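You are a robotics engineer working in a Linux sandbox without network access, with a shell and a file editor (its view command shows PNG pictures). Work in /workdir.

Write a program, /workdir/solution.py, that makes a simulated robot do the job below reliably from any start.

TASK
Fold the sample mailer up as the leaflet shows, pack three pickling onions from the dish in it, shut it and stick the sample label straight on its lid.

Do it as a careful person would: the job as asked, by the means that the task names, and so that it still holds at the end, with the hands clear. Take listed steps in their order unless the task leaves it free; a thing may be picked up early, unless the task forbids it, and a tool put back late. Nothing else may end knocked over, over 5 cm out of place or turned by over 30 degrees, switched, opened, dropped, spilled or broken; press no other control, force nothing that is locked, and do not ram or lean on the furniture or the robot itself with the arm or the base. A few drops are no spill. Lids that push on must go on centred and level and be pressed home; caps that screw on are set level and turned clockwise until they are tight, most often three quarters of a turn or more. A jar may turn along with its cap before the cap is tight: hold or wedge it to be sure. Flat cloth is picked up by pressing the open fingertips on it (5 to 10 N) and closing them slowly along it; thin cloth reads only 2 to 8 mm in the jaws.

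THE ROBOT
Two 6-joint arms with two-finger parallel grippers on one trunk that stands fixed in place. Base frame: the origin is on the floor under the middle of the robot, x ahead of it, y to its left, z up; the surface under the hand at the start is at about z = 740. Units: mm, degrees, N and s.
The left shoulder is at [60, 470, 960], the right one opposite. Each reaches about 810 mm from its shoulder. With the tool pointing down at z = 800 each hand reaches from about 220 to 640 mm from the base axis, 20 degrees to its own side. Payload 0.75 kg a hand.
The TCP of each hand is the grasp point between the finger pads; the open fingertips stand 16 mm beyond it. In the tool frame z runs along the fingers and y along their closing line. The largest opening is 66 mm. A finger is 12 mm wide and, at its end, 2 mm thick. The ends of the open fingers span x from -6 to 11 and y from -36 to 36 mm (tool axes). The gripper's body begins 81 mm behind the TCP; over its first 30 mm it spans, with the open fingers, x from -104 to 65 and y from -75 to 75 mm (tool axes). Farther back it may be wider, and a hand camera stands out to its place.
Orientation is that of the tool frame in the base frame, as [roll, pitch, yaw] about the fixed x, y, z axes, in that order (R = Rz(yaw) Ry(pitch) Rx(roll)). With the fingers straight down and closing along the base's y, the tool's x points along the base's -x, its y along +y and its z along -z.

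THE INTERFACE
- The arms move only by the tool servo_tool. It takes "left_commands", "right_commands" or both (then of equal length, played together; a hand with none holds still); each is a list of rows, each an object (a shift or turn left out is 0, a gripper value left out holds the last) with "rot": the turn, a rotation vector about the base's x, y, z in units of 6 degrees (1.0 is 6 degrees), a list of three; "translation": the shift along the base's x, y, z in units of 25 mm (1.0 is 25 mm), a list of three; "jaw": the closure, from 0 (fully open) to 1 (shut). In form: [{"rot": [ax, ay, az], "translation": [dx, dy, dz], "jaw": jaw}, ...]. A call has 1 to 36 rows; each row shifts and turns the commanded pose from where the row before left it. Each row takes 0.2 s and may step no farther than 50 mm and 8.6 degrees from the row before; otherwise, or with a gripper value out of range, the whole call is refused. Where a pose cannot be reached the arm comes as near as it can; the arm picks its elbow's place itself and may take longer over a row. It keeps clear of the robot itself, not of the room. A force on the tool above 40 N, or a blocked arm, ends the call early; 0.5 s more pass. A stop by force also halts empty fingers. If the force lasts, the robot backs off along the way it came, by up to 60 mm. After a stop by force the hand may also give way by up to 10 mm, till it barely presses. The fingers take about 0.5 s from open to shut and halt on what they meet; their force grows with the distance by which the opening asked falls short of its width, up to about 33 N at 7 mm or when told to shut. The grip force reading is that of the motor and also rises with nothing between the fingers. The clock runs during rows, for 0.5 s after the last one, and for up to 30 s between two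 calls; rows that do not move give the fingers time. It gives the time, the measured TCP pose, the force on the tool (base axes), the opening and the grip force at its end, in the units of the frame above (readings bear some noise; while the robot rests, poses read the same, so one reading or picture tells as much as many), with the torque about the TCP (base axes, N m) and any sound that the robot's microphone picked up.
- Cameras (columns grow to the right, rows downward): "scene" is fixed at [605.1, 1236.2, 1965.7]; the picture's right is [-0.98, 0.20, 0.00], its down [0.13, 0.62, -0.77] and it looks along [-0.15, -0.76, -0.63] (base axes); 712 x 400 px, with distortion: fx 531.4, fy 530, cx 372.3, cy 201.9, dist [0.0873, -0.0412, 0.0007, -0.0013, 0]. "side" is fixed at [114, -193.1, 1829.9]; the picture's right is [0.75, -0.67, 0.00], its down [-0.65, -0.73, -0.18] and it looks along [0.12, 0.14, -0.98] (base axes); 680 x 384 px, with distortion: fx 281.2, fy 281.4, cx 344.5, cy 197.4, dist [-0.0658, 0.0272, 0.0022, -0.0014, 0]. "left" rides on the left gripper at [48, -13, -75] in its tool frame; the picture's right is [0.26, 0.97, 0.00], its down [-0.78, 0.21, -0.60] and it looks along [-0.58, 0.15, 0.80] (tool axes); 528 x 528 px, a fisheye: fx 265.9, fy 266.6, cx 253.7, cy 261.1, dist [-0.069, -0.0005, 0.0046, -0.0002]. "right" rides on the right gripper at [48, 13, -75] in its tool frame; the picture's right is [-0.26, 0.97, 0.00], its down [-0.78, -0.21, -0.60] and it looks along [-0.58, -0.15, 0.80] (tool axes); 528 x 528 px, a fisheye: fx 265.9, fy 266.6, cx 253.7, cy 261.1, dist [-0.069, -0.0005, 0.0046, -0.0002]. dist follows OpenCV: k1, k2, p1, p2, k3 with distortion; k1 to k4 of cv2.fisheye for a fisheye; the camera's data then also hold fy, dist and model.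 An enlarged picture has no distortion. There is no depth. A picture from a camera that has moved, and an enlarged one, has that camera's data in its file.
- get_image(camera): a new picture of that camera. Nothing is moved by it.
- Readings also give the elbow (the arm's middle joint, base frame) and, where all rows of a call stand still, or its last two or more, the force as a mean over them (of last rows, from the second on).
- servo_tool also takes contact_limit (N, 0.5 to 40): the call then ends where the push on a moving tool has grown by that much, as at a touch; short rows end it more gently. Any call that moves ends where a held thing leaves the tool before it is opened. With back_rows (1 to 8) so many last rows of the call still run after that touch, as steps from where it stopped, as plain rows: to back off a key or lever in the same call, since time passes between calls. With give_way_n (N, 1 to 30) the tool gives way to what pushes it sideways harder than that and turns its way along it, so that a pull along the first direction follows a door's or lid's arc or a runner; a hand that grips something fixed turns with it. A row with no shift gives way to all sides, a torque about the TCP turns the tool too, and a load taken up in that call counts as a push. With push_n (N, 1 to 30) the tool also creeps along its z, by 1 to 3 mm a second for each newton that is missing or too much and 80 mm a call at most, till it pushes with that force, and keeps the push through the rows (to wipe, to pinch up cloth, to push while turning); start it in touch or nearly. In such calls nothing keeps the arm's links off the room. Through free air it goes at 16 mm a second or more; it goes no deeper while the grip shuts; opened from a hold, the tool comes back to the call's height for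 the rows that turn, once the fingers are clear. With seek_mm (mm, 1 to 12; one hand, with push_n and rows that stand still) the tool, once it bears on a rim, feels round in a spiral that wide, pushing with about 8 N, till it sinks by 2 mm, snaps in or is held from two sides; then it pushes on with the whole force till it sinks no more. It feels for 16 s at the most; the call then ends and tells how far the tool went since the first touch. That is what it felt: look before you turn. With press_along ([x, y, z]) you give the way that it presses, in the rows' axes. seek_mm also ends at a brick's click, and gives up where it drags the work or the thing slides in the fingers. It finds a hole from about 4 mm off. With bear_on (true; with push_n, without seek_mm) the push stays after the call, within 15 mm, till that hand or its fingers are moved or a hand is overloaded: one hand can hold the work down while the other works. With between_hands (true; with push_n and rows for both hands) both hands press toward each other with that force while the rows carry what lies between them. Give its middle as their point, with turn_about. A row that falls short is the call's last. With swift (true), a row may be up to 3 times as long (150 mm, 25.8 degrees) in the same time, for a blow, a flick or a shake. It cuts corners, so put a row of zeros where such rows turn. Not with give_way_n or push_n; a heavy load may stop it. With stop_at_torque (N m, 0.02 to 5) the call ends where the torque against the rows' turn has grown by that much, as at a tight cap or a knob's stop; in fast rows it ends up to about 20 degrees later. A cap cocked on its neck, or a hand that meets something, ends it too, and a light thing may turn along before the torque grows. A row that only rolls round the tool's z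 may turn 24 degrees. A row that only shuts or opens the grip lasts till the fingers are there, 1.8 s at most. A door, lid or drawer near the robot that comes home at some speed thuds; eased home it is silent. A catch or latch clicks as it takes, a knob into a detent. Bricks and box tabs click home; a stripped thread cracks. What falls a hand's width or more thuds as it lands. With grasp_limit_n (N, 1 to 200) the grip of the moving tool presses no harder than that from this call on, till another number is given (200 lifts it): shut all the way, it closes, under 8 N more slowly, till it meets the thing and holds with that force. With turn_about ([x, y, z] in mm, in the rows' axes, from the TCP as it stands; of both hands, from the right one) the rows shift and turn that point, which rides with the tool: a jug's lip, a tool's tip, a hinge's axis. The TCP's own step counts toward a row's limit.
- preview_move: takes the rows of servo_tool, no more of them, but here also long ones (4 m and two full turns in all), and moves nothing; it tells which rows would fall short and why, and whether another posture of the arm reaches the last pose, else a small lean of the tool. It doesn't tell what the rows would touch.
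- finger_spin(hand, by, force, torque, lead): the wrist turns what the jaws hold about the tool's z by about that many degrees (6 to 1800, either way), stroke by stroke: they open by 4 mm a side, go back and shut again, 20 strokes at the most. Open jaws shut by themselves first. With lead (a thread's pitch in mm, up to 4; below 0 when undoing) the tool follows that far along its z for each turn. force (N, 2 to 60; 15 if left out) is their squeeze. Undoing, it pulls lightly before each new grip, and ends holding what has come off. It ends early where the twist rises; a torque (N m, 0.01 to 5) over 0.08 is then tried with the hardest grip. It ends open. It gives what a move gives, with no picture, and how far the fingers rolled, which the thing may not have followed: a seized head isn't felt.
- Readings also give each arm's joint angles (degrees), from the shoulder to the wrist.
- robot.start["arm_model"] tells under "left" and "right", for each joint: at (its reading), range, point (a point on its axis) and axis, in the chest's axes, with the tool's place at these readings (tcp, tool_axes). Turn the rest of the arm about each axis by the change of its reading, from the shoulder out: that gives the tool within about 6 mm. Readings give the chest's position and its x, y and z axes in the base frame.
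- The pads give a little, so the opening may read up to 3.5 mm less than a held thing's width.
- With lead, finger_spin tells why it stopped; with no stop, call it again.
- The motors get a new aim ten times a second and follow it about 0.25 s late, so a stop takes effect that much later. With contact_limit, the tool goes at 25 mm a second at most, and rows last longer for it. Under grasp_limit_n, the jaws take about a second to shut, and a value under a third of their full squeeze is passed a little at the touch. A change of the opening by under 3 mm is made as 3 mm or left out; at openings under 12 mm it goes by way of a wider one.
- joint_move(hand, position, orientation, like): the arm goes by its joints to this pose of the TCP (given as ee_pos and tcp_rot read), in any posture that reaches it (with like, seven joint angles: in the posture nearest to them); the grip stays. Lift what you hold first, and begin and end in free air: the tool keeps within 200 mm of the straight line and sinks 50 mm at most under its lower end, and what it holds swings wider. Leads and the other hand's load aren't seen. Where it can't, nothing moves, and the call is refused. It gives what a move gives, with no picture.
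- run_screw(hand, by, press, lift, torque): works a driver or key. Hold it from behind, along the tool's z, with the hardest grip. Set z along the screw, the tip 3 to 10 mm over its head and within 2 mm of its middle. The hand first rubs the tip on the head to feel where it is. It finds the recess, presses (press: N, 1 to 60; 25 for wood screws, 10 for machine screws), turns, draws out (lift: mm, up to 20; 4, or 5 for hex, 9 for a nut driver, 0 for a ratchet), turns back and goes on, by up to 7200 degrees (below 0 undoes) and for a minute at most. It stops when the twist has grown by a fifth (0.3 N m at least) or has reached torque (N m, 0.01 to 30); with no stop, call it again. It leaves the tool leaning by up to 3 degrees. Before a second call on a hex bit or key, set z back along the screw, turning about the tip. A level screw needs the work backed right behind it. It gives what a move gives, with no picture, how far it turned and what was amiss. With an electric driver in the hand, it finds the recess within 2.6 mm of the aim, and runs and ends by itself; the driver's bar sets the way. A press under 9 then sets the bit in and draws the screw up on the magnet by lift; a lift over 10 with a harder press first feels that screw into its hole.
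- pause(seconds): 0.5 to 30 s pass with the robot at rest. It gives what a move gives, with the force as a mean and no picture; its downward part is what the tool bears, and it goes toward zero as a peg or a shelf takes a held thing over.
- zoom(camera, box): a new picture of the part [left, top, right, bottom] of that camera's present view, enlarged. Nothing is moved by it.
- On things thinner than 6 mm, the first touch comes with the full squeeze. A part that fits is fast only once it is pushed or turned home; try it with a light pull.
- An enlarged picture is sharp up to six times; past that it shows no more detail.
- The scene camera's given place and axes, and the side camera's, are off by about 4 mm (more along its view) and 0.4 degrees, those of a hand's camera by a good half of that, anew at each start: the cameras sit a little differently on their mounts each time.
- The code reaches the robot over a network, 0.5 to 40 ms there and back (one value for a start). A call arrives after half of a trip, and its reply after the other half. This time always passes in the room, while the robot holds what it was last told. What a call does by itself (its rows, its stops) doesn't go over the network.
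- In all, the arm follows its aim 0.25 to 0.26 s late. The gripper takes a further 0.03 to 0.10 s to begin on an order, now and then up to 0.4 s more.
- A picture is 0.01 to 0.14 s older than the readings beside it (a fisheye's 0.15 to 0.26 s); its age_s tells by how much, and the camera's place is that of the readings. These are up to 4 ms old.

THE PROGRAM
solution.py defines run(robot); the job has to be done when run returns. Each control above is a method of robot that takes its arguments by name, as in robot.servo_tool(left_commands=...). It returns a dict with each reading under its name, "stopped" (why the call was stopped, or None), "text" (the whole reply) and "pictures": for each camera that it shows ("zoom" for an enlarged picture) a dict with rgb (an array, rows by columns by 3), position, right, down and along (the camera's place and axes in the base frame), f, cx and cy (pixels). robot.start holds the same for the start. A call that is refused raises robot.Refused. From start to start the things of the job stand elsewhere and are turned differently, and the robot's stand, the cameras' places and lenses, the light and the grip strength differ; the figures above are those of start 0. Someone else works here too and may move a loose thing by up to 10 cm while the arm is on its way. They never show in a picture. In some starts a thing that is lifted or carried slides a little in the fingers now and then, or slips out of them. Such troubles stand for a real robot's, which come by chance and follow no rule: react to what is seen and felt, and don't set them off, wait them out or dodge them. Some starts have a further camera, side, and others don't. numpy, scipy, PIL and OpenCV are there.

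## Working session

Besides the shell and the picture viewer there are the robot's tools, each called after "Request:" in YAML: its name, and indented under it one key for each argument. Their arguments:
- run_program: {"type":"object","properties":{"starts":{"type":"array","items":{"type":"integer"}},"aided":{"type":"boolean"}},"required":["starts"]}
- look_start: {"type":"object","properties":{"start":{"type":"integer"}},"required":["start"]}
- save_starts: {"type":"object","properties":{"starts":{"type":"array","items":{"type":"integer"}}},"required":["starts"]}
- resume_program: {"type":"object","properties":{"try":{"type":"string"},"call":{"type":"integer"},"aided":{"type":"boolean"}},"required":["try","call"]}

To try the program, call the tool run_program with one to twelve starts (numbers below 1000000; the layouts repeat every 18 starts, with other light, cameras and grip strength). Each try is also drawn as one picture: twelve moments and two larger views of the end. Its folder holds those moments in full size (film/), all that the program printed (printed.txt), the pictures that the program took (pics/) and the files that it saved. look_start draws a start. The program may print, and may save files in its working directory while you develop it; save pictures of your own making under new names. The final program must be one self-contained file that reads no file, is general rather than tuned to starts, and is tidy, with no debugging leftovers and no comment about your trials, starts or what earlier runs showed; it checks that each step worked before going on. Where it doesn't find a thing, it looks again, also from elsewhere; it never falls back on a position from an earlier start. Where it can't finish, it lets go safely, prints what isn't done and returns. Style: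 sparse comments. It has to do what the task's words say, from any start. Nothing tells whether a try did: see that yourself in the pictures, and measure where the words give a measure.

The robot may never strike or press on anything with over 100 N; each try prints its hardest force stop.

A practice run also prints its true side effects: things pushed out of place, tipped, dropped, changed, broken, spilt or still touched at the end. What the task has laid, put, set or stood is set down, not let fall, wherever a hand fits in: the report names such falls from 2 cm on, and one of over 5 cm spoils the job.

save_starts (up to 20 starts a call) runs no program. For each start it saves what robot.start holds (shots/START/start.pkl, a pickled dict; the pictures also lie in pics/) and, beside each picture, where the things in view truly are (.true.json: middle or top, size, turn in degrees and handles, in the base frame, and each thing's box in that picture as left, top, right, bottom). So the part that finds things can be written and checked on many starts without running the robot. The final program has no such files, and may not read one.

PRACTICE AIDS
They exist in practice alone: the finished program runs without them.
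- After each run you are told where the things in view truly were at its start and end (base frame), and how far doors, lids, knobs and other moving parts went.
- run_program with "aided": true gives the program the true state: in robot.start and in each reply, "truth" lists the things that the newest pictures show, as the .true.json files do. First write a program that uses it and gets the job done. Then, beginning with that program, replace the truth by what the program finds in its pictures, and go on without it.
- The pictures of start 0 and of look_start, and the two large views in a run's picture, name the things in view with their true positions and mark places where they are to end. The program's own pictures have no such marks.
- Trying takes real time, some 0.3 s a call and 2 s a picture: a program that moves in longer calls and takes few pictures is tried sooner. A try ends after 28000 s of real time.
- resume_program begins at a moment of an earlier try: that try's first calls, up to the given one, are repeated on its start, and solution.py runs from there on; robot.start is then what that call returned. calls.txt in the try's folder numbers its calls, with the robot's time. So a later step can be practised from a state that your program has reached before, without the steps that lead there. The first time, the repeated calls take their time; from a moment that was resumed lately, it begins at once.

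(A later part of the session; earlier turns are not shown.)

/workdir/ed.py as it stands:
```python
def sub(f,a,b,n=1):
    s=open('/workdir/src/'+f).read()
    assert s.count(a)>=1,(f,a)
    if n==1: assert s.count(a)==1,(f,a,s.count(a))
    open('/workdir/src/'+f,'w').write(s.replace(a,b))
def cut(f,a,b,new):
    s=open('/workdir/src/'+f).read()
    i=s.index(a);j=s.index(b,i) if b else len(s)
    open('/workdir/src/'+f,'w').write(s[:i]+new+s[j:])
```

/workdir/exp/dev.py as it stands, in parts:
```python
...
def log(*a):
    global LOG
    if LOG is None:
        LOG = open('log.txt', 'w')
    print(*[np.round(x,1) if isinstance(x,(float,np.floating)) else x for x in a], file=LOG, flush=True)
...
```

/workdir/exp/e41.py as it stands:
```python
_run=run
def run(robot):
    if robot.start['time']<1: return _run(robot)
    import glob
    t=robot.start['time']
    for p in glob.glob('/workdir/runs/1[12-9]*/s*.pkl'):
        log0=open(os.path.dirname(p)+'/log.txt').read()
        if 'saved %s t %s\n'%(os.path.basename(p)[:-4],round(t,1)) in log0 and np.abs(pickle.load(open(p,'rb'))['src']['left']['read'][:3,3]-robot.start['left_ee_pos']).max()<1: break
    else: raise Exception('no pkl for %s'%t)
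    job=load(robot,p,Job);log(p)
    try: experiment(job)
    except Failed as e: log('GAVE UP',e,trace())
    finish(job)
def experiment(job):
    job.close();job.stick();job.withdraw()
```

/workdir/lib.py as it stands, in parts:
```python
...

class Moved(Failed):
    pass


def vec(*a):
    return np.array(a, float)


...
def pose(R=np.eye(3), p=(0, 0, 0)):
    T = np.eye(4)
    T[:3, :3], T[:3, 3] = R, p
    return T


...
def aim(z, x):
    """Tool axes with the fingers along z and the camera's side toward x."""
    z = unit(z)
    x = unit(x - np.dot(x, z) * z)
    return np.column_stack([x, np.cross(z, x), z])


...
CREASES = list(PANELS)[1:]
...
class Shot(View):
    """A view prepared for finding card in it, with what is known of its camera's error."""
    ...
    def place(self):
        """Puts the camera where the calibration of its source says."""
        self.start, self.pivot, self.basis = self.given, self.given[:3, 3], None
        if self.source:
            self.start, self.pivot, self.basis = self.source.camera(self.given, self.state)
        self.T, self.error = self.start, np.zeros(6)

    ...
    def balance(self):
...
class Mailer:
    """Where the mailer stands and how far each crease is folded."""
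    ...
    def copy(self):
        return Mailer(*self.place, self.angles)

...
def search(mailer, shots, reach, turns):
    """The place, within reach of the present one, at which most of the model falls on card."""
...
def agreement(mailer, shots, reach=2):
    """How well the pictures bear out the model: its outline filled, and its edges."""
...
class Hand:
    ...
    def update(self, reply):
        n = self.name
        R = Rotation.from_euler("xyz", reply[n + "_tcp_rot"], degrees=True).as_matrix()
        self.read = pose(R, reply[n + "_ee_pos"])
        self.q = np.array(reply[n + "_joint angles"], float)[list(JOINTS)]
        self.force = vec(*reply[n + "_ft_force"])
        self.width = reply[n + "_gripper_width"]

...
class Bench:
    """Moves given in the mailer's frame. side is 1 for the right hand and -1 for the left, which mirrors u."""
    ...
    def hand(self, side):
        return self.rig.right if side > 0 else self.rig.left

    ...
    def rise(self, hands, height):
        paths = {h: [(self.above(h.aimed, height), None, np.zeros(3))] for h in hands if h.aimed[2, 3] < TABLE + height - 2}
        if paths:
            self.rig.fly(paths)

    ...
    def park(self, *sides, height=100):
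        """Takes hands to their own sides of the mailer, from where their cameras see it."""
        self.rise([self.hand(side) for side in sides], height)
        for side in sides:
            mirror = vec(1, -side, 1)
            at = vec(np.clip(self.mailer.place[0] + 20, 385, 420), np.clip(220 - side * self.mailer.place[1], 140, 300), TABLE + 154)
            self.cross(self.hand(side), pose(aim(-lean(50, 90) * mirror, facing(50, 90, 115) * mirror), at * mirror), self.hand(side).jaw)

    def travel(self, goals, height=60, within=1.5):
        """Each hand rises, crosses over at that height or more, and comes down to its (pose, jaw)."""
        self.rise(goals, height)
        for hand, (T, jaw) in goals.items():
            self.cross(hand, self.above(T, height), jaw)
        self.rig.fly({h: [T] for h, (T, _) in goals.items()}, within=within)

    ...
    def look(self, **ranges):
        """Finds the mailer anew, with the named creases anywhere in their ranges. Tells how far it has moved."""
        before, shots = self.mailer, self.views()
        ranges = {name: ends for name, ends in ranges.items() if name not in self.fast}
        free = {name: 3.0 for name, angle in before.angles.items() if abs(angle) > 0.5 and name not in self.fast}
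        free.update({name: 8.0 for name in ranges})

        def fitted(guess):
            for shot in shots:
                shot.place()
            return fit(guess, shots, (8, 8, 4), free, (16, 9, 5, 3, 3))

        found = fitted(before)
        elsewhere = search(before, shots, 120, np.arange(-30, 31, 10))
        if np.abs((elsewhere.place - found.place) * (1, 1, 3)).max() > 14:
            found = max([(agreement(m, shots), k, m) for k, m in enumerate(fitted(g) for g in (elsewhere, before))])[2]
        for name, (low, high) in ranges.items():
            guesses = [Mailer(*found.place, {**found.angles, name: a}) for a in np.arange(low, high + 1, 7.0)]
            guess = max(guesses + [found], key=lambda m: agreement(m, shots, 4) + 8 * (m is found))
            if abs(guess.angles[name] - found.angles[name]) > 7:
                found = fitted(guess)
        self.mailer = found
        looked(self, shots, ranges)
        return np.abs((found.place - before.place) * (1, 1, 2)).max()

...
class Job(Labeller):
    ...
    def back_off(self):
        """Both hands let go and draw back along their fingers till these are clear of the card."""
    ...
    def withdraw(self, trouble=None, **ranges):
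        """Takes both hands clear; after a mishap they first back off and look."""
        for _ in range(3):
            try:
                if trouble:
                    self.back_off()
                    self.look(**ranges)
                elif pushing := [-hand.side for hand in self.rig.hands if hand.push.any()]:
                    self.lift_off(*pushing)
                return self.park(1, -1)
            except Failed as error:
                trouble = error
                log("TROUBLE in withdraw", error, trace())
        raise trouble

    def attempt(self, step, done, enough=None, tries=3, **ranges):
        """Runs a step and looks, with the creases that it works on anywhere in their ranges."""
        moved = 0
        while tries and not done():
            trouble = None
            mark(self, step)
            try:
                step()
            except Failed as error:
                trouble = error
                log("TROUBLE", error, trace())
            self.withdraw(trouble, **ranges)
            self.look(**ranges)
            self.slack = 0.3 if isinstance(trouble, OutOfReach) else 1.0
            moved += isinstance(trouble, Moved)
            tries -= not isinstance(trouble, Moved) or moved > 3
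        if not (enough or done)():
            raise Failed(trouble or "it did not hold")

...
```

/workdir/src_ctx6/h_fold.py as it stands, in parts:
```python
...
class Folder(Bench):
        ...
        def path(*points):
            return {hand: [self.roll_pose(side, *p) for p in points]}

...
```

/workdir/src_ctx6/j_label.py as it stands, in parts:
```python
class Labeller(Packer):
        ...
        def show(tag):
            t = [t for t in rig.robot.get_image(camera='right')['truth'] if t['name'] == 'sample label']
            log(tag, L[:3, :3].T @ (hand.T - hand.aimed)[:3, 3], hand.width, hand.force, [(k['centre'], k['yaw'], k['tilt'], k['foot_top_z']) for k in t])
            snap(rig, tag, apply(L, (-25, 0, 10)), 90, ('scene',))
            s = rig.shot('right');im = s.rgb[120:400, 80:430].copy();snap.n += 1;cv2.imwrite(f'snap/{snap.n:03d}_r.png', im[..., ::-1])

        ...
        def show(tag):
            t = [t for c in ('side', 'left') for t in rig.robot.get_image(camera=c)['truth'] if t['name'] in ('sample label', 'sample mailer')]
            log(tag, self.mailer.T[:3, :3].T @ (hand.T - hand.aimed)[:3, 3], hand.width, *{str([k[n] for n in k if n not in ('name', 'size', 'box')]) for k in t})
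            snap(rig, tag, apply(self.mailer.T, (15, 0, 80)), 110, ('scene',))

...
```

```bash
cd /workdir && cat src/h_fold.py
```

```text
def suffix(side):
    return "R" if side > 0 else "L"


def arc(a, r):
    """A point at that angle and distance from a side wall's foot."""
    return 98.3 + r * cos(a), 1.5 + r * sin(a)


class Folder(Bench):
    """The folds of the leaflet. Creases spring back by nearly half, so each is bent well past square."""

    def __init__(self, rig, mailer):
        super().__init__(rig, mailer)
        self.pressed, self.rolled, self.clicked = {}, set(), set()

    def steady(self, side):
        """Holds the mailer by its base, between the raised walls."""
        self.hold(side, (39, -5), lean(23, -15), vec(0.5, 1, 0), height=90)

    def pin_base(self, gap=6):
        """Holds the base near the back wall, where the front wall won't reach."""
        self.hold(-1, (-28, 30), lean(28), vec(0.1, 1, 0), height=90, gap=gap)

    def pin_strip(self):
        """Holds the mailer by its flat left strip, clear of the walls that fold over the base."""
        self.hold(-1, (189, 8), lean(25, 17), facing(25, 17, 90), height=100)

    def wall_pose(self, end, a, r, u, roll, heading=0.0, tilt=58.0, force=0.0, gap=66.0, side=1):
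        """A hand's lower finger outside the back (end 1) or front wall, at an angle and a distance from its foot."""
        flip, out, inward = vec(1, end, 1), vec(0, cos(a), sin(a)), vec(0, -sin(a), cos(a))
        T = self.tool(side, flip * (vec(u, 56.5, 1.5) + r * out - 2 * inward), flip * lean(tilt, heading),
                      vec(0, -cos(roll), -end * sin(roll)), flip * vec(0, sin(roll), -cos(roll)), gap)
        return T, 1 - gap / 66, self.along(side, force * flip * inward)

    def bear(self, name, at, radius, rest):
        """Presses a wall down till the finger has truly come to its angle: further, if the wall came to rest short before."""
        hand = self.hand(1)
        angle = self.pressed[name] + (88 - rest) / 0.7 if name in self.pressed else 154
        for a in range(150, 180, 3):
            stopped = self.rig.move({hand: [at(a)]}, speed=4)
            self.pressed[name] = a + np.degrees((hand.T - hand.aimed)[:3, 3] @ unit(at(a)[2]) / radius)
            log("   touch bear", a, self.pressed[name], np.linalg.norm(hand.force))
            if stopped or self.pressed[name] > angle - 1 or np.linalg.norm(hand.force) > 30:
                break
        log("bear", a, self.pressed[name], np.linalg.norm(hand.force))

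    def lift_back(self):
        """Bends the lid's right wing off the table, slips a finger under it, and raises lid and back wall."""
        rig, hand, at = self.rig, self.hand(1), partial(self.wall_pose, 1)
        self.travel({hand: (self.tool(1, vec(150, 60, 70), lean(10)), 0)})
        if self.angle("wingR") < 4.5:
            self.hold(-1, (30, 180), lean(35), force=14)
            for v in (187, 184, 190):
                self.scoop(1, (87.3, v), (1, 0), 55.2, 30, 4.5)
                self.look(wingR=(0, 20))
                if self.angle("wingR") > 4.5:
                    break
            self.lift_off(-1)
        self.hold(-1, (51, -12), lean(46, -15), facing(46, -15, 12))
        self.go(1, at(3, 130, 160, 0)[0], 0)
        rig.move({hand: [at(1.5, 130, 150, 0), at(1.5, 130, 130, 0), at(4, 130, 110, 0)]}, speed=6)
        rig.move({hand: [at(12, 128, 95, 10), at(25, 125, 82, 25), at(45, 120, 75, 45, 5), at(70, 115, 70, 70, 10),
                         at(98, 110, 70, 90, 12), at(110, 102, 70, 94, 14, 57, 1)]}, speed=6, spin=4)
        rep(self, 'first', 'back', 'lid', 'wingL', 'wingR')
        self.expect(back=48)
        rig.move({hand: [at(70, 115, 70, 70, 10), at(40, 120, 70, 50, 5)]}, speed=8)
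        rig.fly({hand: [at(38, 115, 175, 50, 5)]}, speed=15)
        self.look(back=(0, 70))
        if self.angle("back") < 30:
            raise Failed("the finger missed the lid")
        self.lift_off(-1)

    def behind_back(self, u, side=1):
        a = self.mailer.angles["back"] - 14
        return self.wall_pose(1, a, 108, u, a + 10, 8, side=side)

    def straddle_back(self, side):
        """Brings a hand's fingers to either side of the lid."""
        self.go(side, self.behind_back(180, side)[0], 0, 100)
        self.rig.fly({self.hand(side): [self.behind_back(70, side)]}, speed=15)

    def crease_back(self, hard):
        """Turns the back wall over toward the base, and presses it if it is to stand upright."""
        rig, hand, at, rest = self.rig, self.hand(1), partial(self.wall_pose, 1), self.angle("back")
        self.straddle_back(1)
        over = [at(95, 96, 70, 90, 12), at(120, 84, 72, 100, 25, 52, 1), at(140 if hard else 130, 73, 76, 106, 33, 47, 2)]
        self.expect(back=130)
        rig.move({hand: over}, speed=6, spin=4)
        if hard:
            self.bear("back", lambda a: at(a, 68, 76, 106, 35, 46, 5), 68, rest)
        rep(self, 'over', 'wingR', 'backearR', 'lid', 'back')
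        self.expect(**{"back": 85, "backearL": -20, "backearR": -20} if hard else {"back": 60})
        rig.move({hand: [(T, 0, np.zeros(3)) for T, _, _ in over[::-1]] + [self.behind_back(u) for u in (70, 180)]}, speed=10)

    def rock(self):
        """Tips the mailer back by its lid, which lifts all of its front off the table. Tells the way back."""
        rig, hand = self.rig, self.hand(-1)

        def at(a):
            return self.tool(-1, vec(55, 50.5 + 130 * cos(a), 1.5 + 130 * sin(a)), lean(40, -50), facing(40, -50, -90))

        first = self.mailer.angles["back"]
        self.go(-1, at(first + 9), 1, 120)
        self.confirm()
        a = first - 16
        for _ in range(5):
            rig.move({hand: [at(a)]}, speed=5)
            self.expect(back=a - 4)
            self.look(back=(a - 14, first), tilt=(0, 28))
            if 12.5 < self.mailer.angles["tilt"] < 21:
                return [at(a + 12), at(first + 12)]
            a = max(a + self.mailer.angles["tilt"] - 17, 25)
        raise Failed("the mailer won't tip back")

    def lift_front(self):
        """Slips a finger under the tipped front wall, presses the base back down and raises the wall."""
        rig, hand, at = self.rig, self.hand(1), partial(self.wall_pose, -1)
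        release = self.rock()
        self.go(1, at(18, 56, 156, 3, 0, 62)[0], 0)
        rig.move({hand: [at(20, 48, 110, 8, 0, 66), at(22, 45, 78, 14, 0, 66)]}, speed=10)
        rep(self, 'under', 'front', 'back')
        rig.move({self.hand(-1): release}, speed=8)
        rep(self, 'released', 'front', 'back')
        self.expect(back=self.mailer.angles["back"] + self.mailer.angles["tilt"], tilt=0)
        self.pin_base(20)
        rep(self, 'pressed', 'front', 'back', 'frontearR')
        self.look(front=(0, 40), frontearR=(0, 40), back=(45, 80))
        rig.move({hand: [at(30, 46, 76, 28, 0, 65), at(45, 48, 74, 45, 5, 62)]}, speed=5, spin=4)

    def straddle_front(self):
        at, a = partial(self.wall_pose, -1), min(self.mailer.angles["front"] - 18, 62)
        self.go(1, at(a, 85, 72, a + 14, 5)[0], 0, 110)
        self.rig.fly({self.hand(1): [at(a, 50, 72, a + 14, 5)]}, speed=12)

    def crease_front(self):
        """Turns the front wall, which the right hand straddles, over onto the base and presses it."""
        rig, hand, at, rest = self.rig, self.hand(1), partial(self.wall_pose, -1), self.angle("front")
        over = [at(70, 50, 72, 72, 10), at(95, 50, 72, 88, 12), at(120, 51, 72, 84, 16, 54, 1, 50), at(140, 52, 72, 78, 18, 49, 3, 40)]
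        self.expect(front=145)
        rig.move({hand: over}, speed=5, spin=4)
        self.bear("front", lambda a: at(a, 53, 72, 76, 18, 48, 5, 40), 53, rest)
        rep(self, 'over', 'front', 'back', 'frontearR')
        self.expect(front=83, frontearL=-18, frontearR=-18)
        rig.move({hand: [(T, jaw, np.zeros(3)) for T, jaw, _ in over[:0:-1]] + [at(66, r, 72, 80, 5) for r in (50, 90)]}, speed=10)

    def ear(self, side, end, force):
        """end is 1 at the back wall and -1 at the front wall."""
        rig, hand, wall = self.rig, self.hand(side), "back" if end > 0 else "front"
        name = wall + "ear" + suffix(side)

        def at(a, r, w, force=0.0):
            out, inward = vec(cos(a), -end * sin(a), 0), vec(-sin(a), -end * cos(a), 0)
            tip = vec(95, end * 58.5, w) + r * out - (3 + 6 * abs(cos(a))) * inward
            tilt, heading = np.interp(a, (-50, -20, 30, 60), (55, 50, 50, 46)), np.interp(a, (30, 110), (-10, -17 - 7 * end))
            T = self.tool(side, tip, lean(tilt, heading), facing(tilt, heading, 0))
            return T, 1, self.along(side, force * (inward - 0.3 * Z))

        first = -50 if self.angle(name) < 40 else min(self.angle(name), 80) - 26
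        self.go(side, at(first, 50, 70)[0], 1, height=70)
        rig.fly({hand: [at(first, 44, 41)[0]]})
        self.expect(**{name: 130})
        path = [at(a, r, w, 0.02 * a) for a, r, w in ((0, 42, 37), (30, 42, 31), (55, 40, 19), (80, 38, 13), (105, 38, 11), (130, 38, 11))
                if a > first]
        rig.move({hand: path + [at(153 + 6 * end + force, 38, 11, force)]}, speed=6)
        rig.wait(1)
        rep(self, name, name, 'front', 'back')
        self.expect(**{name: 87, wall: min(self.angle(wall), 77)})
        rig.move({hand: [at(a, r, w) for a, r, w in ((125, 40, 12), (100, 42, 16), (70, 48, 25), (45, 57, 42), (35, 62, 70))]}, speed=10)
        self.look()

    def right_up(self):
        """Folding the ears leaves the walls leaning out; a nudge by the left hand brings them back to where they were creased."""
        rig, hand = self.rig, self.hand(-1)

        def front(a):
            return self.tool(-1, vec(62, -65 - 52 * cos(a), 52 * sin(a)), lean(20, -40)), 1

        aims = {"front": 88, "back": 88.5}
        for _ in range(3):
            short = [name for name, least in (("front", 85), ("back", 86)) if self.angle(name) < least]
            if "front" in short:
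                clear = self.angle("front") - 16
                self.go(-1, *front(clear), 100)
                rig.move({hand: [front(aims["front"])] * 2}, speed=4)
                rep(self, 'nudged %.0f' % aims['front'], 'front', 'back')
                rig.move({hand: [front(clear)]}, speed=8)
            if "back" in short:
                self.straddle_back(-1)
                rig.move({hand: [self.wall_pose(1, aims["back"], 100, 70, 90, 12, side=-1)] * 2}, speed=6, spin=4)
                rep(self, 'nudged %.0f' % aims['back'], 'front', 'back')
                rig.move({hand: [self.behind_back(u, -1) for u in (70, 180)]}, speed=10)
            if short:
                self.expect(**dict.fromkeys(short, 86))
                self.look(front=(70, 95), back=(70, 95))
            for name in short:
                aims[name] += np.clip(87.5 - self.angle(name), 0, 4)

    def roll_pose(self, side, u, w, tilt, gap, pitch=0.0, inward=0.0, down=0.0):
        """The tip of the finger that is nearer the mailer's middle; the jaws lie across a side wall."""
        T = self.tool(side, vec(u, pitch / 3 - 5, w), turn(X, pitch) @ lean(tilt), -Y, -X, gap)
        return T, 1 - gap / 66, self.along(side, -vec(inward, 0, down))

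    def loosen(self, side):
        """Bends a side strip off the table and sweeps it upright once."""
        rig, hand, s = self.rig, self.hand(side), suffix(side)
        for v in (0, -5, 5, 0):
            self.scoop(side, (166.6, v), (1, 0), 67.7, 66, 4.5, height=75)
            self.look(**{"inner" + s: (0, 50), "top" + s: (0, 30)})
            if self.mailer.angles["inner" + s] + self.mailer.angles["top" + s] > 15:
                break
        else:
            raise Failed("a side wall won't come off the table")

        def ramp(u, w, tilt, force=0):
            return self.tool(side, vec(u, 0, w), lean(tilt), -Y, X), 0, self.along(side, -force * X)

        rig.fly({hand: [ramp(238, 55, 12), ramp(232, 14, 16)]})
        rig.move({hand: [ramp(207, 14, 28, 1)] + [ramp(*arc(a, 100), 28, 1) for a in range(15, 91, 15)]}, speed=6)
        rep(self, 'swept', 'outer' + s, 'top' + s, 'inner' + s)
        rig.move({hand: [ramp(*p) for p in ((*arc(70, 106), 25), (170, 95, 20), (200, 140, 15), (235, 140, 15))]}, speed=14)
        self.look(**{"outer" + s: (0, 50), "inner" + s: (10, 60)}, front=(60, 95), back=(60, 95))

    def strip_path(self, side, *points):
        return {self.hand(side): [self.roll_pose(side, *p) for p in points]}

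    def raise_strip(self, side):
        """Stands a loosened strip up against the ears and breaks its top over them."""
        rig, hand, path = self.rig, self.hand(side), partial(self.strip_path, side)
        s = suffix(side) #dev
        N = ('outer' + s, 'top' + s, 'inner' + s, 'front', 'back')
        self.go(side, *self.roll_pose(side, 225, 130, 25, 30)[:2], 110)
        rig.fly(path((215, 62, 38, 30), (195, 52, 38, 30), (*arc(28, 88), 38, 30)), within=1.5)
        rep(self, 'out', *N)
        rig.move(path((*arc(40, 74), 38, 30, 0, 1), (*arc(60, 74), 38, 45, 0, 1), (*arc(80, 74), 33, 58, 0, 2),
                      (97, 75, 30, 58, 0, 3)), speed=4, spin=4)
        rep(self, 'up', *N)
        # Pressing close to the inner crease makes the top crease give instead; too close, and neither gives.
        for inward in np.arange(3) * 3 + (2 if side > 0 else 0):
            for u, w, *rest in ((93, 74, 30, 58, 0, 3, 2), (90, 71, 30, 58, 0, 3, 4), (88, 67, 28, 58, 5, 2, 5),
                                (87, 63, 25, 58, 10, 1, 5), (86, 58, 20, 58, 16, 0, 4)):
                rig.move(path(*[(u - inward, w, *rest)] * 2), speed=3, spin=4)
                rep(self, '   brk %s' % (self.mailer.T[:3, :3].T @ (hand.T - hand.aimed)[:3, 3]), *N)
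                if (hand.T - hand.aimed)[2, 3] > max(7.5, 70.5 - w):
                    break
            else:
                rep(self, 'break', *N)
                return self.work(path((76, 50, 14, 50, 22), (60, 34, 13, 48, 26)), speed=4, spin=4)
            rig.move(path((95 - inward, 79, 30, 58, 0, 2), (91 - inward, 77, 30, 58, 0, 3)), speed=4, spin=4)
        raise Failed("the top of a side wall won't bend")

    def stand_roll(self, side):
        """The outer finger stands a rolled wall up, if it has sprung open."""
        path = partial(self.strip_path, side)
        self.go(side, *self.roll_pose(side, 112, 115, 55, 66)[:2], 100)
        self.rig.fly(path((110, 92, 55, 66)))
        self.rig.move(path((68, 92, 55, 66, 0, 1), (80, 80, 57, 42, 0, 1)), speed=6)

    def press_ridge(self, side):
        """The face of the inner finger presses the top of a rolled wall flat."""
        rig, hand, path = self.rig, self.hand(side), partial(self.strip_path, side)
        s = suffix(side) #dev
        N = ('outer' + s, 'top' + s, 'inner' + s, 'front', 'back')
        self.stand_roll(side)
        rig.move(path((84, 70, 58, 36, 0, 1, 2)), speed=6)
        rep(self, 'up', *N)
        for w, down in ((66, 6), (64, 11), (63, 15)):
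            rig.move(path(*[(83, w, 58, 36, 0, 1, down)] * 2), speed=3)
            if np.linalg.norm(hand.force) > 24:
                break
        rep(self, 'ridge %s' % hand.force, *N)
        rig.move(path((83, 80, 58, 50), (105, 120, 50, 60)), speed=10)

    def tuck_in(self, side):
        """Pinches the inner wall against the outer one and drags it down, so that its tabs drop into their slots."""
        rig, hand, path = self.rig, self.hand(side), partial(self.strip_path, side)
        s = suffix(side) #dev
        N = ('outer' + s, 'top' + s, 'inner' + s, 'front', 'back')
        self.work(path((58, 20, 12, 46, 26)), speed=4, spin=4)
        rep(self, 'wide', *N)
        self.work(path(*[(u, 20, 8, gap, 26) for u, gap in ((64, 38), (64, 38), (73, 29), (73, 29), (80, 21), (80, 21))]))
        rep(self, 'pinch %.0f' % hand.width, *N)
        for grip in (20, 200, 200):
            if 9.6 < hand.width < 32:
                rig.move(path(*[(92, 22, 4, 0, 26)] * 6), grasp_limit_n=grip)
                rep(self, 'pinch %.1f g%.0f' % (hand.width, rig.reply[hand.name + '_grasp_force']), *N)
        if not 6 < hand.width < 32:
            self.rolled.discard(side)
            raise Failed("a side wall has not rolled over")
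        self.rolled.add(side)
        for w in (21, 17, 13, 10):
            if hand.width > 15 or rig.clicks > 1 or np.linalg.norm(hand.force) > 29:
                break
            rig.move(path(*[(92, w, 4, 0, 26, 0, 12)] * 2), speed=3, grasp_limit_n=20)
            rep(self, 'drag %.1f %s %s' % (hand.width, hand.force, self.mailer.T[:3, :3].T @ (hand.T - hand.aimed)[:3, 3]), *N)
        w = hand.T[2, 3] - self.roll_pose(side, 92, 0, 4, 0, 26)[0][2, 3]
        rig.move(path(*[(88, w, 4, 14, 26)] * 3, *[(82, 18, 6, 26, 26)] * 2), grasp_limit_n=200)
        rep(self, 'eased %.0f' % hand.width, *N)

    def roll(self, side):
        """Rolls a loosened strip over the ears till its tabs click home."""
        rig, path, s = self.rig, partial(self.strip_path, side), suffix(side)
        N = ('outer' + s, 'top' + s, 'inner' + s, 'front', 'back')
        rig.clicks = 0
        if side in self.rolled:
            self.stand_roll(side)
            self.work(path((70, 72, 42, 42, 10, 1), (62, 58, 24, 42, 22, 1), (59, 38, 13, 43, 26)), speed=4, spin=4)
        else:
            self.raise_strip(side)
        for _ in range(3):
            if rig.clicks < 2:
                self.tuck_in(side)
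        rig.move(path((78, 30, 8, 36, 26), (78, 60, 12, 40, 26), (86, 115, 15, 40, 26)), speed=12)
        rep(self, 'off', *N)
        self.expect(**{"outer" + s: 50, "top" + s: 55, "inner" + s: 55})
        if rig.clicks:
            self.clicked.add(side)
            self.expect(**{"outer" + s: 90, "top" + s: 90, "inner" + s: 90})
            self.press_ridge(side)

    def handle(self, side, w, gap):
        """A hand at its finished side wall or, once a wing stands over that, at the front wall."""
        if self.angle("wing" + suffix(side)) < 45:
            return self.roll_pose(side, 94 - gap / 2, w, 0, gap, 26)[:2]
        return self.tool(side, vec(45, -56.5 - (w - 30) / 3, w + 18), turn(X, 20) @ Z, X), 1 - gap / 66

    def carry(self, side, place):
        """Pinches a wall and slides the mailer to a place."""
        rig, hand = self.rig, self.hand(side)
        self.go(side, *self.handle(side, 90, 40), 110)
        self.confirm()
        rig.fly({hand: [self.handle(side, 30, 40)]}, within=1.5)
        rig.move({hand: [self.handle(side, 30, 4)] * 5}, grasp_limit_n=15)
        self.slide(side, place)

    def slide(self, side, place):
        self.mailer.place = place
        self.rig.fly({self.hand(side): [self.handle(side, 30, 4)]}, speed=15, within=1.5)

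    def let_go(self, side):
        rig, hand = self.rig, self.hand(side)
        rig.move({hand: [(hand.aimed, None, np.zeros(3))] + [self.handle(side, 30, 40)] * 3}, grasp_limit_n=200)
        rig.fly({hand: [self.handle(side, 95, 40)]})
```

```bash
cd /workdir && cat lk.py; cat ed.py; cp -r src src_ctx14
```

```text
import pickle,sys,cv2,numpy as np
d=sys.argv[1];ims=[]
for n in sys.argv[3:]:
    k=pickle.load(open(f'{d}/looks/{n}.pkl','rb'))
    for s in k['shots']:
        if s['src'] in sys.argv[2].split(','):
            im=cv2.imdecode(s['rgb'],1)[...,::-1];im=cv2.resize(im,(int(im.shape[1]*400/im.shape[0]),400));im=np.ascontiguousarray(im);cv2.putText(im,f"{n} {s['src']}",(5,18),0,.6,(0,255,255),1);ims.append(im)
rows=[];row=[];W=1500
for im in ims:
    if sum(i.shape[1] for i in row)+im.shape[1]>W: rows.append(row);row=[]
    row.append(im)
rows.append(row)
out=np.zeros((400*len(rows),max(sum(i.shape[1] for i in r) for r in rows),3),np.uint8)
for j,r in enumerate(rows):
    h=np.hstack(r);out[400*j:400*j+400,:h.shape[1]]=h
cv2.imwrite('v/a.png',out)
def sub(f,a,b,n=1):
    s=open('/workdir/src/'+f).read()
    assert s.count(a)>=1,(f,a)
    if n==1: assert s.count(a)==1,(f,a,s.count(a))
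    open('/workdir/src/'+f,'w').write(s.replace(a,b))
def cut(f,a,b,new):
    s=open('/workdir/src/'+f).read()
    i=s.index(a);j=s.index(b,i) if b else len(s)
    open('/workdir/src/'+f,'w').write(s[:i]+new+s[j:])
```

```bash
cd /workdir && cat > /tmp/p1.py <<'EOF'
import sys; sys.path.insert(0,'/workdir')
from ed import *
sub('a_head.py','''class Moved(Failed):
    pass
''','''class Moved(Failed):
    pass


class Lost(Moved):
    pass
''')
cut('g_job.py','''        found = fitted(before)
        elsewhere''','''        self.mailer = found
        looked''','''        def best(*guesses):
            return max([(agreement(m, shots), k, m) for k, m in enumerate(fitted(guess) for guess in guesses)])[2]

        def bent(found):
            for name, (low, high) in ranges.items():
                guesses = [Mailer(*found.place, {**found.angles, name: a}) for a in np.arange(low, high + 1, 7.0)]
                guess = max(guesses + [found], key=lambda m: agreement(m, shots, 4) + 8 * (m is found))
                if abs(guess.angles[name] - found.angles[name]) > 7:
                    found = fitted(guess)
            return found

        found = fitted(before)
        elsewhere = search(before, shots, 120, np.arange(-30, 31, 10))
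        if np.abs((elsewhere.place - found.place) * (1, 1, 3)).max() > 14:
            found = best(elsewhere, before)
        found = bent(found)
        if found.support < 120:
            log("TROUBLE weak look", found.support)
            found = bent(best(found, *(search(before, shots, 160, np.arange(a - 25, a + 26, 10)) for a in range(-120, 181, 60))))
        if found.support < 90:
            log("TROUBLE lost", found.support)
            raise Lost("the mailer is not to be seen")
''')
sub('k_run.py','''                if trouble:
                    self.back_off()
                    self.look(**ranges)
''','''                if trouble:
                    self.back_off()
                    try:
                        self.look(**ranges)
                    except Lost:
                        self.rise(self.rig.hands, 230)
''')
sub('k_run.py','''    def attempt(self''','''    def find_mailer(self, **ranges):
        """Looks for the mailer, from further places while it doesn't show."""
        for at in ((330, 200, 1000), (420, 280, 1020)):
            with suppress(Lost):
                return self.look(**ranges)
            self.travel({hand: (pose(aim(-Z, -X), vec(1, hand.side, 1) * at), hand.jaw) for hand in self.rig.hands}, 230)
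        self.look(**ranges)

    def attempt(self''')
sub('k_run.py','''            self.withdraw(trouble, **ranges)
            self.look(**ranges)
''','''            self.withdraw(trouble, **ranges)
            self.find_mailer(**ranges)
''')
sub('k_run.py','''        self.park(1, -1)
        self.look()

    def raise_back''','''        self.park(1, -1)
        self.find_mailer()

    def raise_back''')
EOF
python3 /tmp/p1.py && ./mk.sh exp/dev.py exp/e41.py && cat wl.py | head -30
cat > relook.py <<'EOF'
import sys,pickle,time
sys.path.insert(0,'/workdir')
import lib
from lib import *
lib.log=lambda *a: print(*a)
lib.looked=lambda *a: None
def load(d,n):
    k=pickle.load(open(f'{d}/looks/{n}.pkl','rb'))
    src={}
    for name,v in k['src'].items():
        c=Hand if name in('left','right') else FixedCamera
        o=c.__new__(c);o.__dict__.update(v);src[name]=o
    shots=[]
    for s in k['shots']:
        o=Shot.__new__(Shot);o.__dict__.update(s);o.rgb=cv2.imdecode(s['rgb'],1);o.source=src[s['src']];o.place();o.balance();shots.append(o)
    M=Mailer(0,0,0);M.__dict__.update(k['M'])
    return M,shots,k['t']
if __name__=='__main__':
    d=sys.argv[1];M0,_,_=load(d,sys.argv[2])
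    for n in sys.argv[3:]:
        M,shots,t=load(d,n)
        b=Bench(None,M0.copy());b.views=lambda:shots
        b.fast={k for k in CREASES if k not in('lid','tuck','wingL','wingR')}
        t0=time.time()
        try: b.look(lid=(0,95))
        except Lost as e: print('LOST')
        print(n,b.mailer.place.round(),round(getattr(b.mailer,'support',0)),np.round(t.get('at')),b.mailer.angles['lid'],round(time.time()-t0,1))
EOF
python3 relook.py runs/144_start142 1 2 3 4 5 7 8 10
```

```text
import pickle,sys,glob,os
d=sys.argv[1]
for n in range(1,len(glob.glob(d+'/looks/*.pkl'))+1):
    k=pickle.load(open(f'{d}/looks/{n}.pkl','rb'))
    print(n,*[f"{k['M']['angles'][a]:.0f}/{k['t'].get(a,'-')}" for a in sys.argv[2:]],end=' | ')
print()
TROUBLE weak look 34.66637746198103
2 [ 482.  -82. -170.] 495 [ 478.  -81.  741. -170.    0.] 8.127326754313579 3.9
TROUBLE weak look 37.98599503189325
3 [ 482.  -82. -170.] 539 [ 478.  -81.  741. -170.    0.] 8.121746205149432 4.0
4 [ 449. -131.  -79.] 207 [ 478.  -81.  741. -170.    0.] 20.377810569884215 1.2
5 [ 449. -133.  -80.] 175 [ 478.  -81.  741. -170.    0.] 10.671609621188964 1.2
TROUBLE weak look 77.23298449255526
7 [ 381.   12. -219.] 357 [377.  10. 741. 140.   0.] 10.583819119046392 3.7
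TROUBLE weak look 7.01594469929114
TROUBLE lost 8.848384431563318
LOST
8 [397. -35. -89.] 0 [356. -12. 784. 144.  50.] 0.26782339660260635 3.9
TROUBLE weak look 37.29499076982029
TROUBLE lost 29.520274017122574
LOST
10 [397. -35. -89.] 0 [350. -21. 792. 143.  66.] 0.26782339660260635 4.0
```

```bash
cd /workdir && python3 - <<'EOF'
from ed import *
sub('g_job.py','''        if found.support < 120:
            log("TROUBLE weak look", found.support)''','''        if found.support < 120 or np.abs((found.place - before.place) * (1, 1, 2)).max() > 40:
            log("TROUBLE weak look", found.support, found.place - before.place)''')
sub('g_job.py','''        self.mailer = found
        looked''','''        found.place[2] = (found.place[2] + 270) % 360 - 270
        self.mailer = found
        looked''')
EOF
./mk.sh exp/dev.py exp/e41.py && python3 relook.py runs/144_start142 1 2 4 5 7
```

```text
TROUBLE weak look 34.66637746198103 [ 96.66097276 -52.92235433 -36.23576198]
2 [ 482.  -82. -170.] 495 [ 478.  -81.  741. -170.    0.] 8.127326754313579 4.2
TROUBLE weak look 206.70876374281943 [ 51.91821357 -96.5543836    9.90539226]
4 [ 482.  -82. -170.] 592 [ 478.  -81.  741. -170.    0.] 8.218788359802911 4.4
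TROUBLE weak look 174.9648743411526 [ 52.62897682 -98.15049      9.35762628]
5 [ 482.  -82. -170.] 529 [ 478.  -81.  741. -170.    0.] 8.155014063075713 4.3
TROUBLE weak look 77.23298449255526 [-51.80015929  18.71868336 -38.73843305]
7 [ 381.   12. -219.] 357 [377.  10. 741. 140.   0.] 10.583819119046392 3.9
```

Request:
run_program:
  starts: [198,199,200,201,202,203,205,208,209,210,213,214]
  aided: true

```text
start 198: the program ran to its end; ended at 1330 s after 1058 calls; force stops 2, the hardest at 40 N; side effects: none; picture: runs/145_start198/film.png
truly, at the start (base frame, mm): sample mailer middle [288.0, 24.0, 741.0], turned -59.0 degrees; pickling onion middle [442.0, 295.0, 763.0], turned -97.0 degrees; sample mailer inside top [292.0, 27.0, 743.0], turned -59.0 degrees; pickling onion middle [291.0, 313.0, 764.0], turned -97.0 degrees; pickling onion middle [366.0, 299.0, 765.0], turned -97.0 degrees; sample label middle [315.0, -438.0, 815.0], turned -63.0 degrees; dish middle [366.0, 304.0, 749.0], turned -97.0 degrees; sample mailer front wall middle [212.0, -21.0, 741.0], turned to 0.0 degrees (shut 90.0, open 0.0); sample mailer right outer wall middle [356.0, -88.0, 741.0], turned to -0.0 degrees (shut 90.0, open 0.0); sample mailer right front ear middle [275.0, -124.0, 741.0], turned to -0.0 degrees (shut 90.0, open 0.0); sample mailer left lid wing middle [382.0, 211.0, 741.0], turned to 0.0 degrees (shut 90.0, open 0.0); sample mailer right wall top middle [374.0, -119.0, 741.0], turned to 0.0 degrees (shut 90.0, open 0.0); sample mailer back wall middle [365.0, 70.0, 741.0], turned to -0.0 degrees (shut 90.0, open 0.0); sample mailer right back ear middle [425.0, -33.0, 741.0], turned to 0.0 degrees (shut 90.0, open 0.0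); sample mailer left back ear middle [301.0, 172.0, 741.0], turned to 0.0 degrees (shut 90.0, open 0.0); sample mailer right inner wall middle [392.0, -149.0, 741.0], turned to 0.0 degrees (shut 90.0, open 0.0)
truly, at the end (base frame, mm): sample mailer middle [392.0, -21.0, 741.0], turned -84.0 degrees; pickling onion middle [410.0, 30.0, 762.0], turned -173.0 degrees; sample mailer inside top [396.0, -21.0, 743.0], turned -84.0 degrees; pickling onion middle [418.0, -75.0, 764.0], turned -172.0 degrees; pickling onion middle [381.0, -23.0, 763.0], turned -173.0 degrees; sample label middle [386.0, -41.0, 806.0], turned -84.0 degrees; sample mailer left wall top middle [382.0, 74.0, 806.0], turned to 90.4 degrees (shut 90.0, open 0.0); sample mailer right wall top middle [402.0, -116.0, 806.0], turned to 93.2 degrees (shut 90.0, open 0.0); sample mailer left outer wall middle [381.0, 77.0, 774.0], turned to 89.6 degrees (shut 90.0, open 0.0); sample mailer left inner wall middle [382.0, 70.0, 774.0], turned to 88.9 degrees (shut 90.0, open 0.0); sample mailer right outer wall middle [403.0, -119.0, 774.0], turned to 89.6 degrees (shut 90.0, open 0.0); sample mailer left lid wing middle [384.0, 60.0, 781.0], turned to 102.4 degrees (shut 90.0, open 0.0); sample mailer right front ear middle [371.0, -119.0, 773.0], turned to 89.5 degrees (shut 90.0, open 0.0); sample mailer right inner wall middle [402.0, -112.0, 774.0], turned to 86.2 degrees (shut 90.0, open 0.0); dish middle [366.0, 304.0, 749.0], turned -97.0 degrees; sample mailer right lid wing middle [402.0, -102.0, 781.0], turned to 102.1 degrees (shut 90.0, open 0.0)
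truly, parts that move: sample mailer front wall turns from 90 (shut) to 0 (open) degrees: 0 at the start, 0 to 154.6 on the way, 89.2 at the end; sample mailer right outer wall turns from 90 (shut) to 0 (open) degrees: -0 at the start, -0.7 to 90.4 on the way, 89.6 at the end; sample mailer right front ear turns from 90 (shut) to 0 (open) degrees: -0 at the start, -50.9 to 163 on the way, 89.5 at the end; sample mailer left lid wing turns from 90 (shut) to 0 (open) degrees: 0 at the start, -0.2 to 172 on the way, 102.4 at the end; sample mailer right wall top turns from 90 (shut) to 0 (open) degrees: 0 at the start, 0 to 99.6 on the way, 93.2 at the end; sample mailer back wall turns from 90 (shut) to 0 (open) degrees: -0 at the start, -0 to 104.3 on the way, 91.2 at the end; sample mailer right back ear turns from 90 (shut) to 0 (open) degrees: 0 at the start, -48.4 to 157.9 on the way, 89.5 at the end; sample mailer left back ear turns from 90 (shut) to 0 (open) degrees: 0 at the start, -48.4 to 163.7 on the way, 89.5 at the end

start 199: the program ran to its end; ended at 1427 s after 1164 calls; force stops 2, the hardest at 40 N; side effects: none; picture: runs/145_start199/film.png
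truly, at the start (base frame, mm): sample mailer middle [336.0, -58.0, 741.0], turned -59.0 degrees; pickling onion middle [351.0, 286.0, 763.0], turned 78.0 degrees; sample mailer inside top [339.0, -56.0, 743.0], turned -59.0 degrees; pickling onion middle [499.0, 254.0, 764.0], turned 78.0 degrees; pickling onion middle [426.0, 275.0, 765.0], turned 78.0 degrees; sample label middle [302.0, -378.0, 815.0], turned -74.0 degrees; sample mailer front wall middle [259.0, -103.0, 741.0], turned to 0.0 degrees (shut 90.0, open 0.0); sample mailer back wall middle [412.0, -12.0, 741.0], turned to -0.0 degrees (shut 90.0, open 0.0); sample mailer right outer wall middle [403.0, -171.0, 741.0], turned to -0.0 degrees (shut 90.0, open 0.0); dish middle [425.0, 270.0, 749.0], turned 78.0 degrees; sample mailer right front ear middle [322.0, -206.0, 741.0], turned to -0.0 degrees (shut 90.0, open 0.0); sample mailer right back ear middle [472.0, -116.0, 741.0], turned to 0.0 degrees (shut 90.0, open 0.0); sample mailer left outer wall middle [269.0, 55.0, 741.0], turned to -0.0 degrees (shut 90.0, open 0.0); sample mailer right wall top middle [421.0, -201.0, 741.0], turned to 0.0 degrees (shut 90.0, open 0.0); sample mailer left lid wing middle [431.0, 128.0, 741.0], turned to 0.0 degrees (shut 90.0, open 0.0); sample mailer left back ear middle [350.0, 90.0, 741.0], turned to 0.0 degrees (shut 90.0, open 0.0)
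truly, at the end (base frame, mm): sample mailer middle [388.0, -20.0, 741.0], turned -82.0 degrees; pickling onion middle [401.0, 35.0, 763.0], turned 8.0 degrees; sample mailer inside top [392.0, -19.0, 743.0], turned -82.0 degrees; pickling onion middle [419.0, -65.0, 764.0], turned 9.0 degrees; pickling onion middle [376.0, -20.0, 762.0], turned 9.0 degrees; sample label middle [386.0, -37.0, 806.0], turned -82.0 degrees; sample mailer left wall top middle [375.0, 75.0, 806.0], turned to 92.6 degrees (shut 90.0, open 0.0); sample mailer right wall top middle [401.0, -114.0, 807.0], turned to 88.8 degrees (shut 90.0, open 0.0); sample mailer left outer wall middle [374.0, 78.0, 774.0], turned to 89.6 degrees (shut 90.0, open 0.0); dish middle [426.0, 275.0, 749.0], turned 77.0 degrees; sample mailer left inner wall middle [375.0, 71.0, 774.0], turned to 86.7 degrees (shut 90.0, open 0.0); sample mailer right outer wall middle [401.0, -117.0, 774.0], turned to 89.6 degrees (shut 90.0, open 0.0); sample mailer left lid wing middle [377.0, 62.0, 781.0], turned to 102.4 degrees (shut 90.0, open 0.0); label feeder middle [338.0, -368.0, 777.0], turned -74.0 degrees; sample mailer right inner wall middle [400.0, -110.0, 775.0], turned to 90.6 degrees (shut 90.0, open 0.0); sample mailer right lid wing middle [400.0, -100.0, 781.0], turned to 103.1 degrees (shut 90.0, open 0.0)
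truly, parts that move: sample mailer front wall turns from 90 (shut) to 0 (open) degrees: 0 at the start, 0 to 154.3 on the way, 89.2 at the end; sample mailer back wall turns from 90 (shut) to 0 (open) degrees: -0 at the start, -0 to 104.1 on the way, 91.2 at the end; sample mailer right outer wall turns from 90 (shut) to 0 (open) degrees: -0 at the start, -1.2 to 90.4 on the way, 89.6 at the end; sample mailer right front ear turns from 90 (shut) to 0 (open) degrees: -0 at the start, -49.3 to 162.5 on the way, 89.5 at the end; sample mailer right back ear turns from 90 (shut) to 0 (open) degrees: 0 at the start, -41.8 to 155.5 on the way, 89.5 at the end; sample mailer left outer wall turns from 90 (shut) to 0 (open) degrees: -0 at the start, -0.1 to 90.4 on the way, 89.6 at the end; sample mailer right wall top turns from 90 (shut) to 0 (open) degrees: 0 at the start, 0 to 99.2 on the way, 88.8 at the end; sample mailer left lid wing turns from 90 (shut) to 0 (open) degrees: 0 at the start, 0 to 172 on the way, 102.4 at the end

start 200: the program ran to its end; ended at 1287 s after 1037 calls; force stops 1, the hardest at 40 N; side effects: none; picture: runs/145_start200/film.png
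truly, at the start (base frame, mm): sample mailer middle [288.0, 27.0, 741.0], turned -80.0 degrees; pickling onion middle [400.0, 262.0, 763.0], turned -157.0 degrees; sample mailer inside top [292.0, 27.0, 743.0], turned -80.0 degrees; pickling onion middle [341.0, 402.0, 764.0], turned -157.0 degrees; pickling onion middle [365.0, 330.0, 765.0], turned -157.0 degrees; sample label middle [334.0, -396.0, 815.0], turned -107.0 degrees; dish middle [370.0, 332.0, 749.0], turned -157.0 degrees; sample mailer left inner wall middle [252.0, 226.0, 741.0], turned to 0.0 degrees (shut 90.0, open 0.0); sample mailer right outer wall middle [310.0, -102.0, 741.0], turned to -0.0 degrees (shut 90.0, open 0.0); sample mailer front wall middle [200.0, 11.0, 741.0], turned to 0.0 degrees (shut 90.0, open 0.0); sample mailer left wall top middle [259.0, 191.0, 741.0], turned to 0.0 degrees (shut 90.0, open 0.0); sample mailer right front ear middle [222.0, -107.0, 741.0], turned to -0.0 degrees (shut 90.0, open 0.0); sample mailer back wall middle [375.0, 42.0, 741.0], turned to -0.0 degrees (shut 90.0, open 0.0); sample mailer right wall top middle [317.0, -138.0, 741.0], turned to 0.0 degrees (shut 90.0, open 0.0); sample mailer right back ear middle [395.0, -76.0, 741.0], turned to 0.0 degrees (shut 90.0, open 0.0); sample mailer left back ear middle [353.0, 160.0, 741.0], turned to 0.0 degrees (shut 90.0, open 0.0)
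truly, at the end (base frame, mm): sample mailer middle [389.0, -21.0, 741.0], turned -87.0 degrees; pickling onion middle [407.0, 34.0, 762.0], turned 3.0 degrees; sample mailer inside top [393.0, -21.0, 743.0], turned -87.0 degrees; pickling onion middle [420.0, -72.0, 764.0], turned 4.0 degrees; pickling onion middle [378.0, -23.0, 763.0], turned 4.0 degrees; sample label middle [385.0, -38.0, 806.0], turned -86.0 degrees; sample mailer left wall top middle [384.0, 74.0, 807.0], turned to 90.2 degrees (shut 90.0, open 0.0); sample mailer right wall top middle [395.0, -116.0, 806.0], turned to 91.8 degrees (shut 90.0, open 0.0); sample mailer left outer wall middle [384.0, 77.0, 774.0], turned to 89.6 degrees (shut 90.0, open 0.0); sample mailer left inner wall middle [384.0, 70.0, 775.0], turned to 89.2 degrees (shut 90.0, open 0.0); sample mailer right outer wall middle [395.0, -120.0, 774.0], turned to 89.6 degrees (shut 90.0, open 0.0); sample mailer left lid wing middle [386.0, 60.0, 781.0], turned to 102.4 degrees (shut 90.0, open 0.0); sample mailer right inner wall middle [395.0, -113.0, 774.0], turned to 87.5 degrees (shut 90.0, open 0.0); sample mailer left front ear middle [352.0, 72.0, 773.0], turned to 89.5 degrees (shut 90.0, open 0.0); sample mailer right lid wing middle [395.0, -103.0, 781.0], turned to 103.1 degrees (shut 90.0, open 0.0); label feeder middle [371.0, -406.0, 777.0], turned -107.0 degrees
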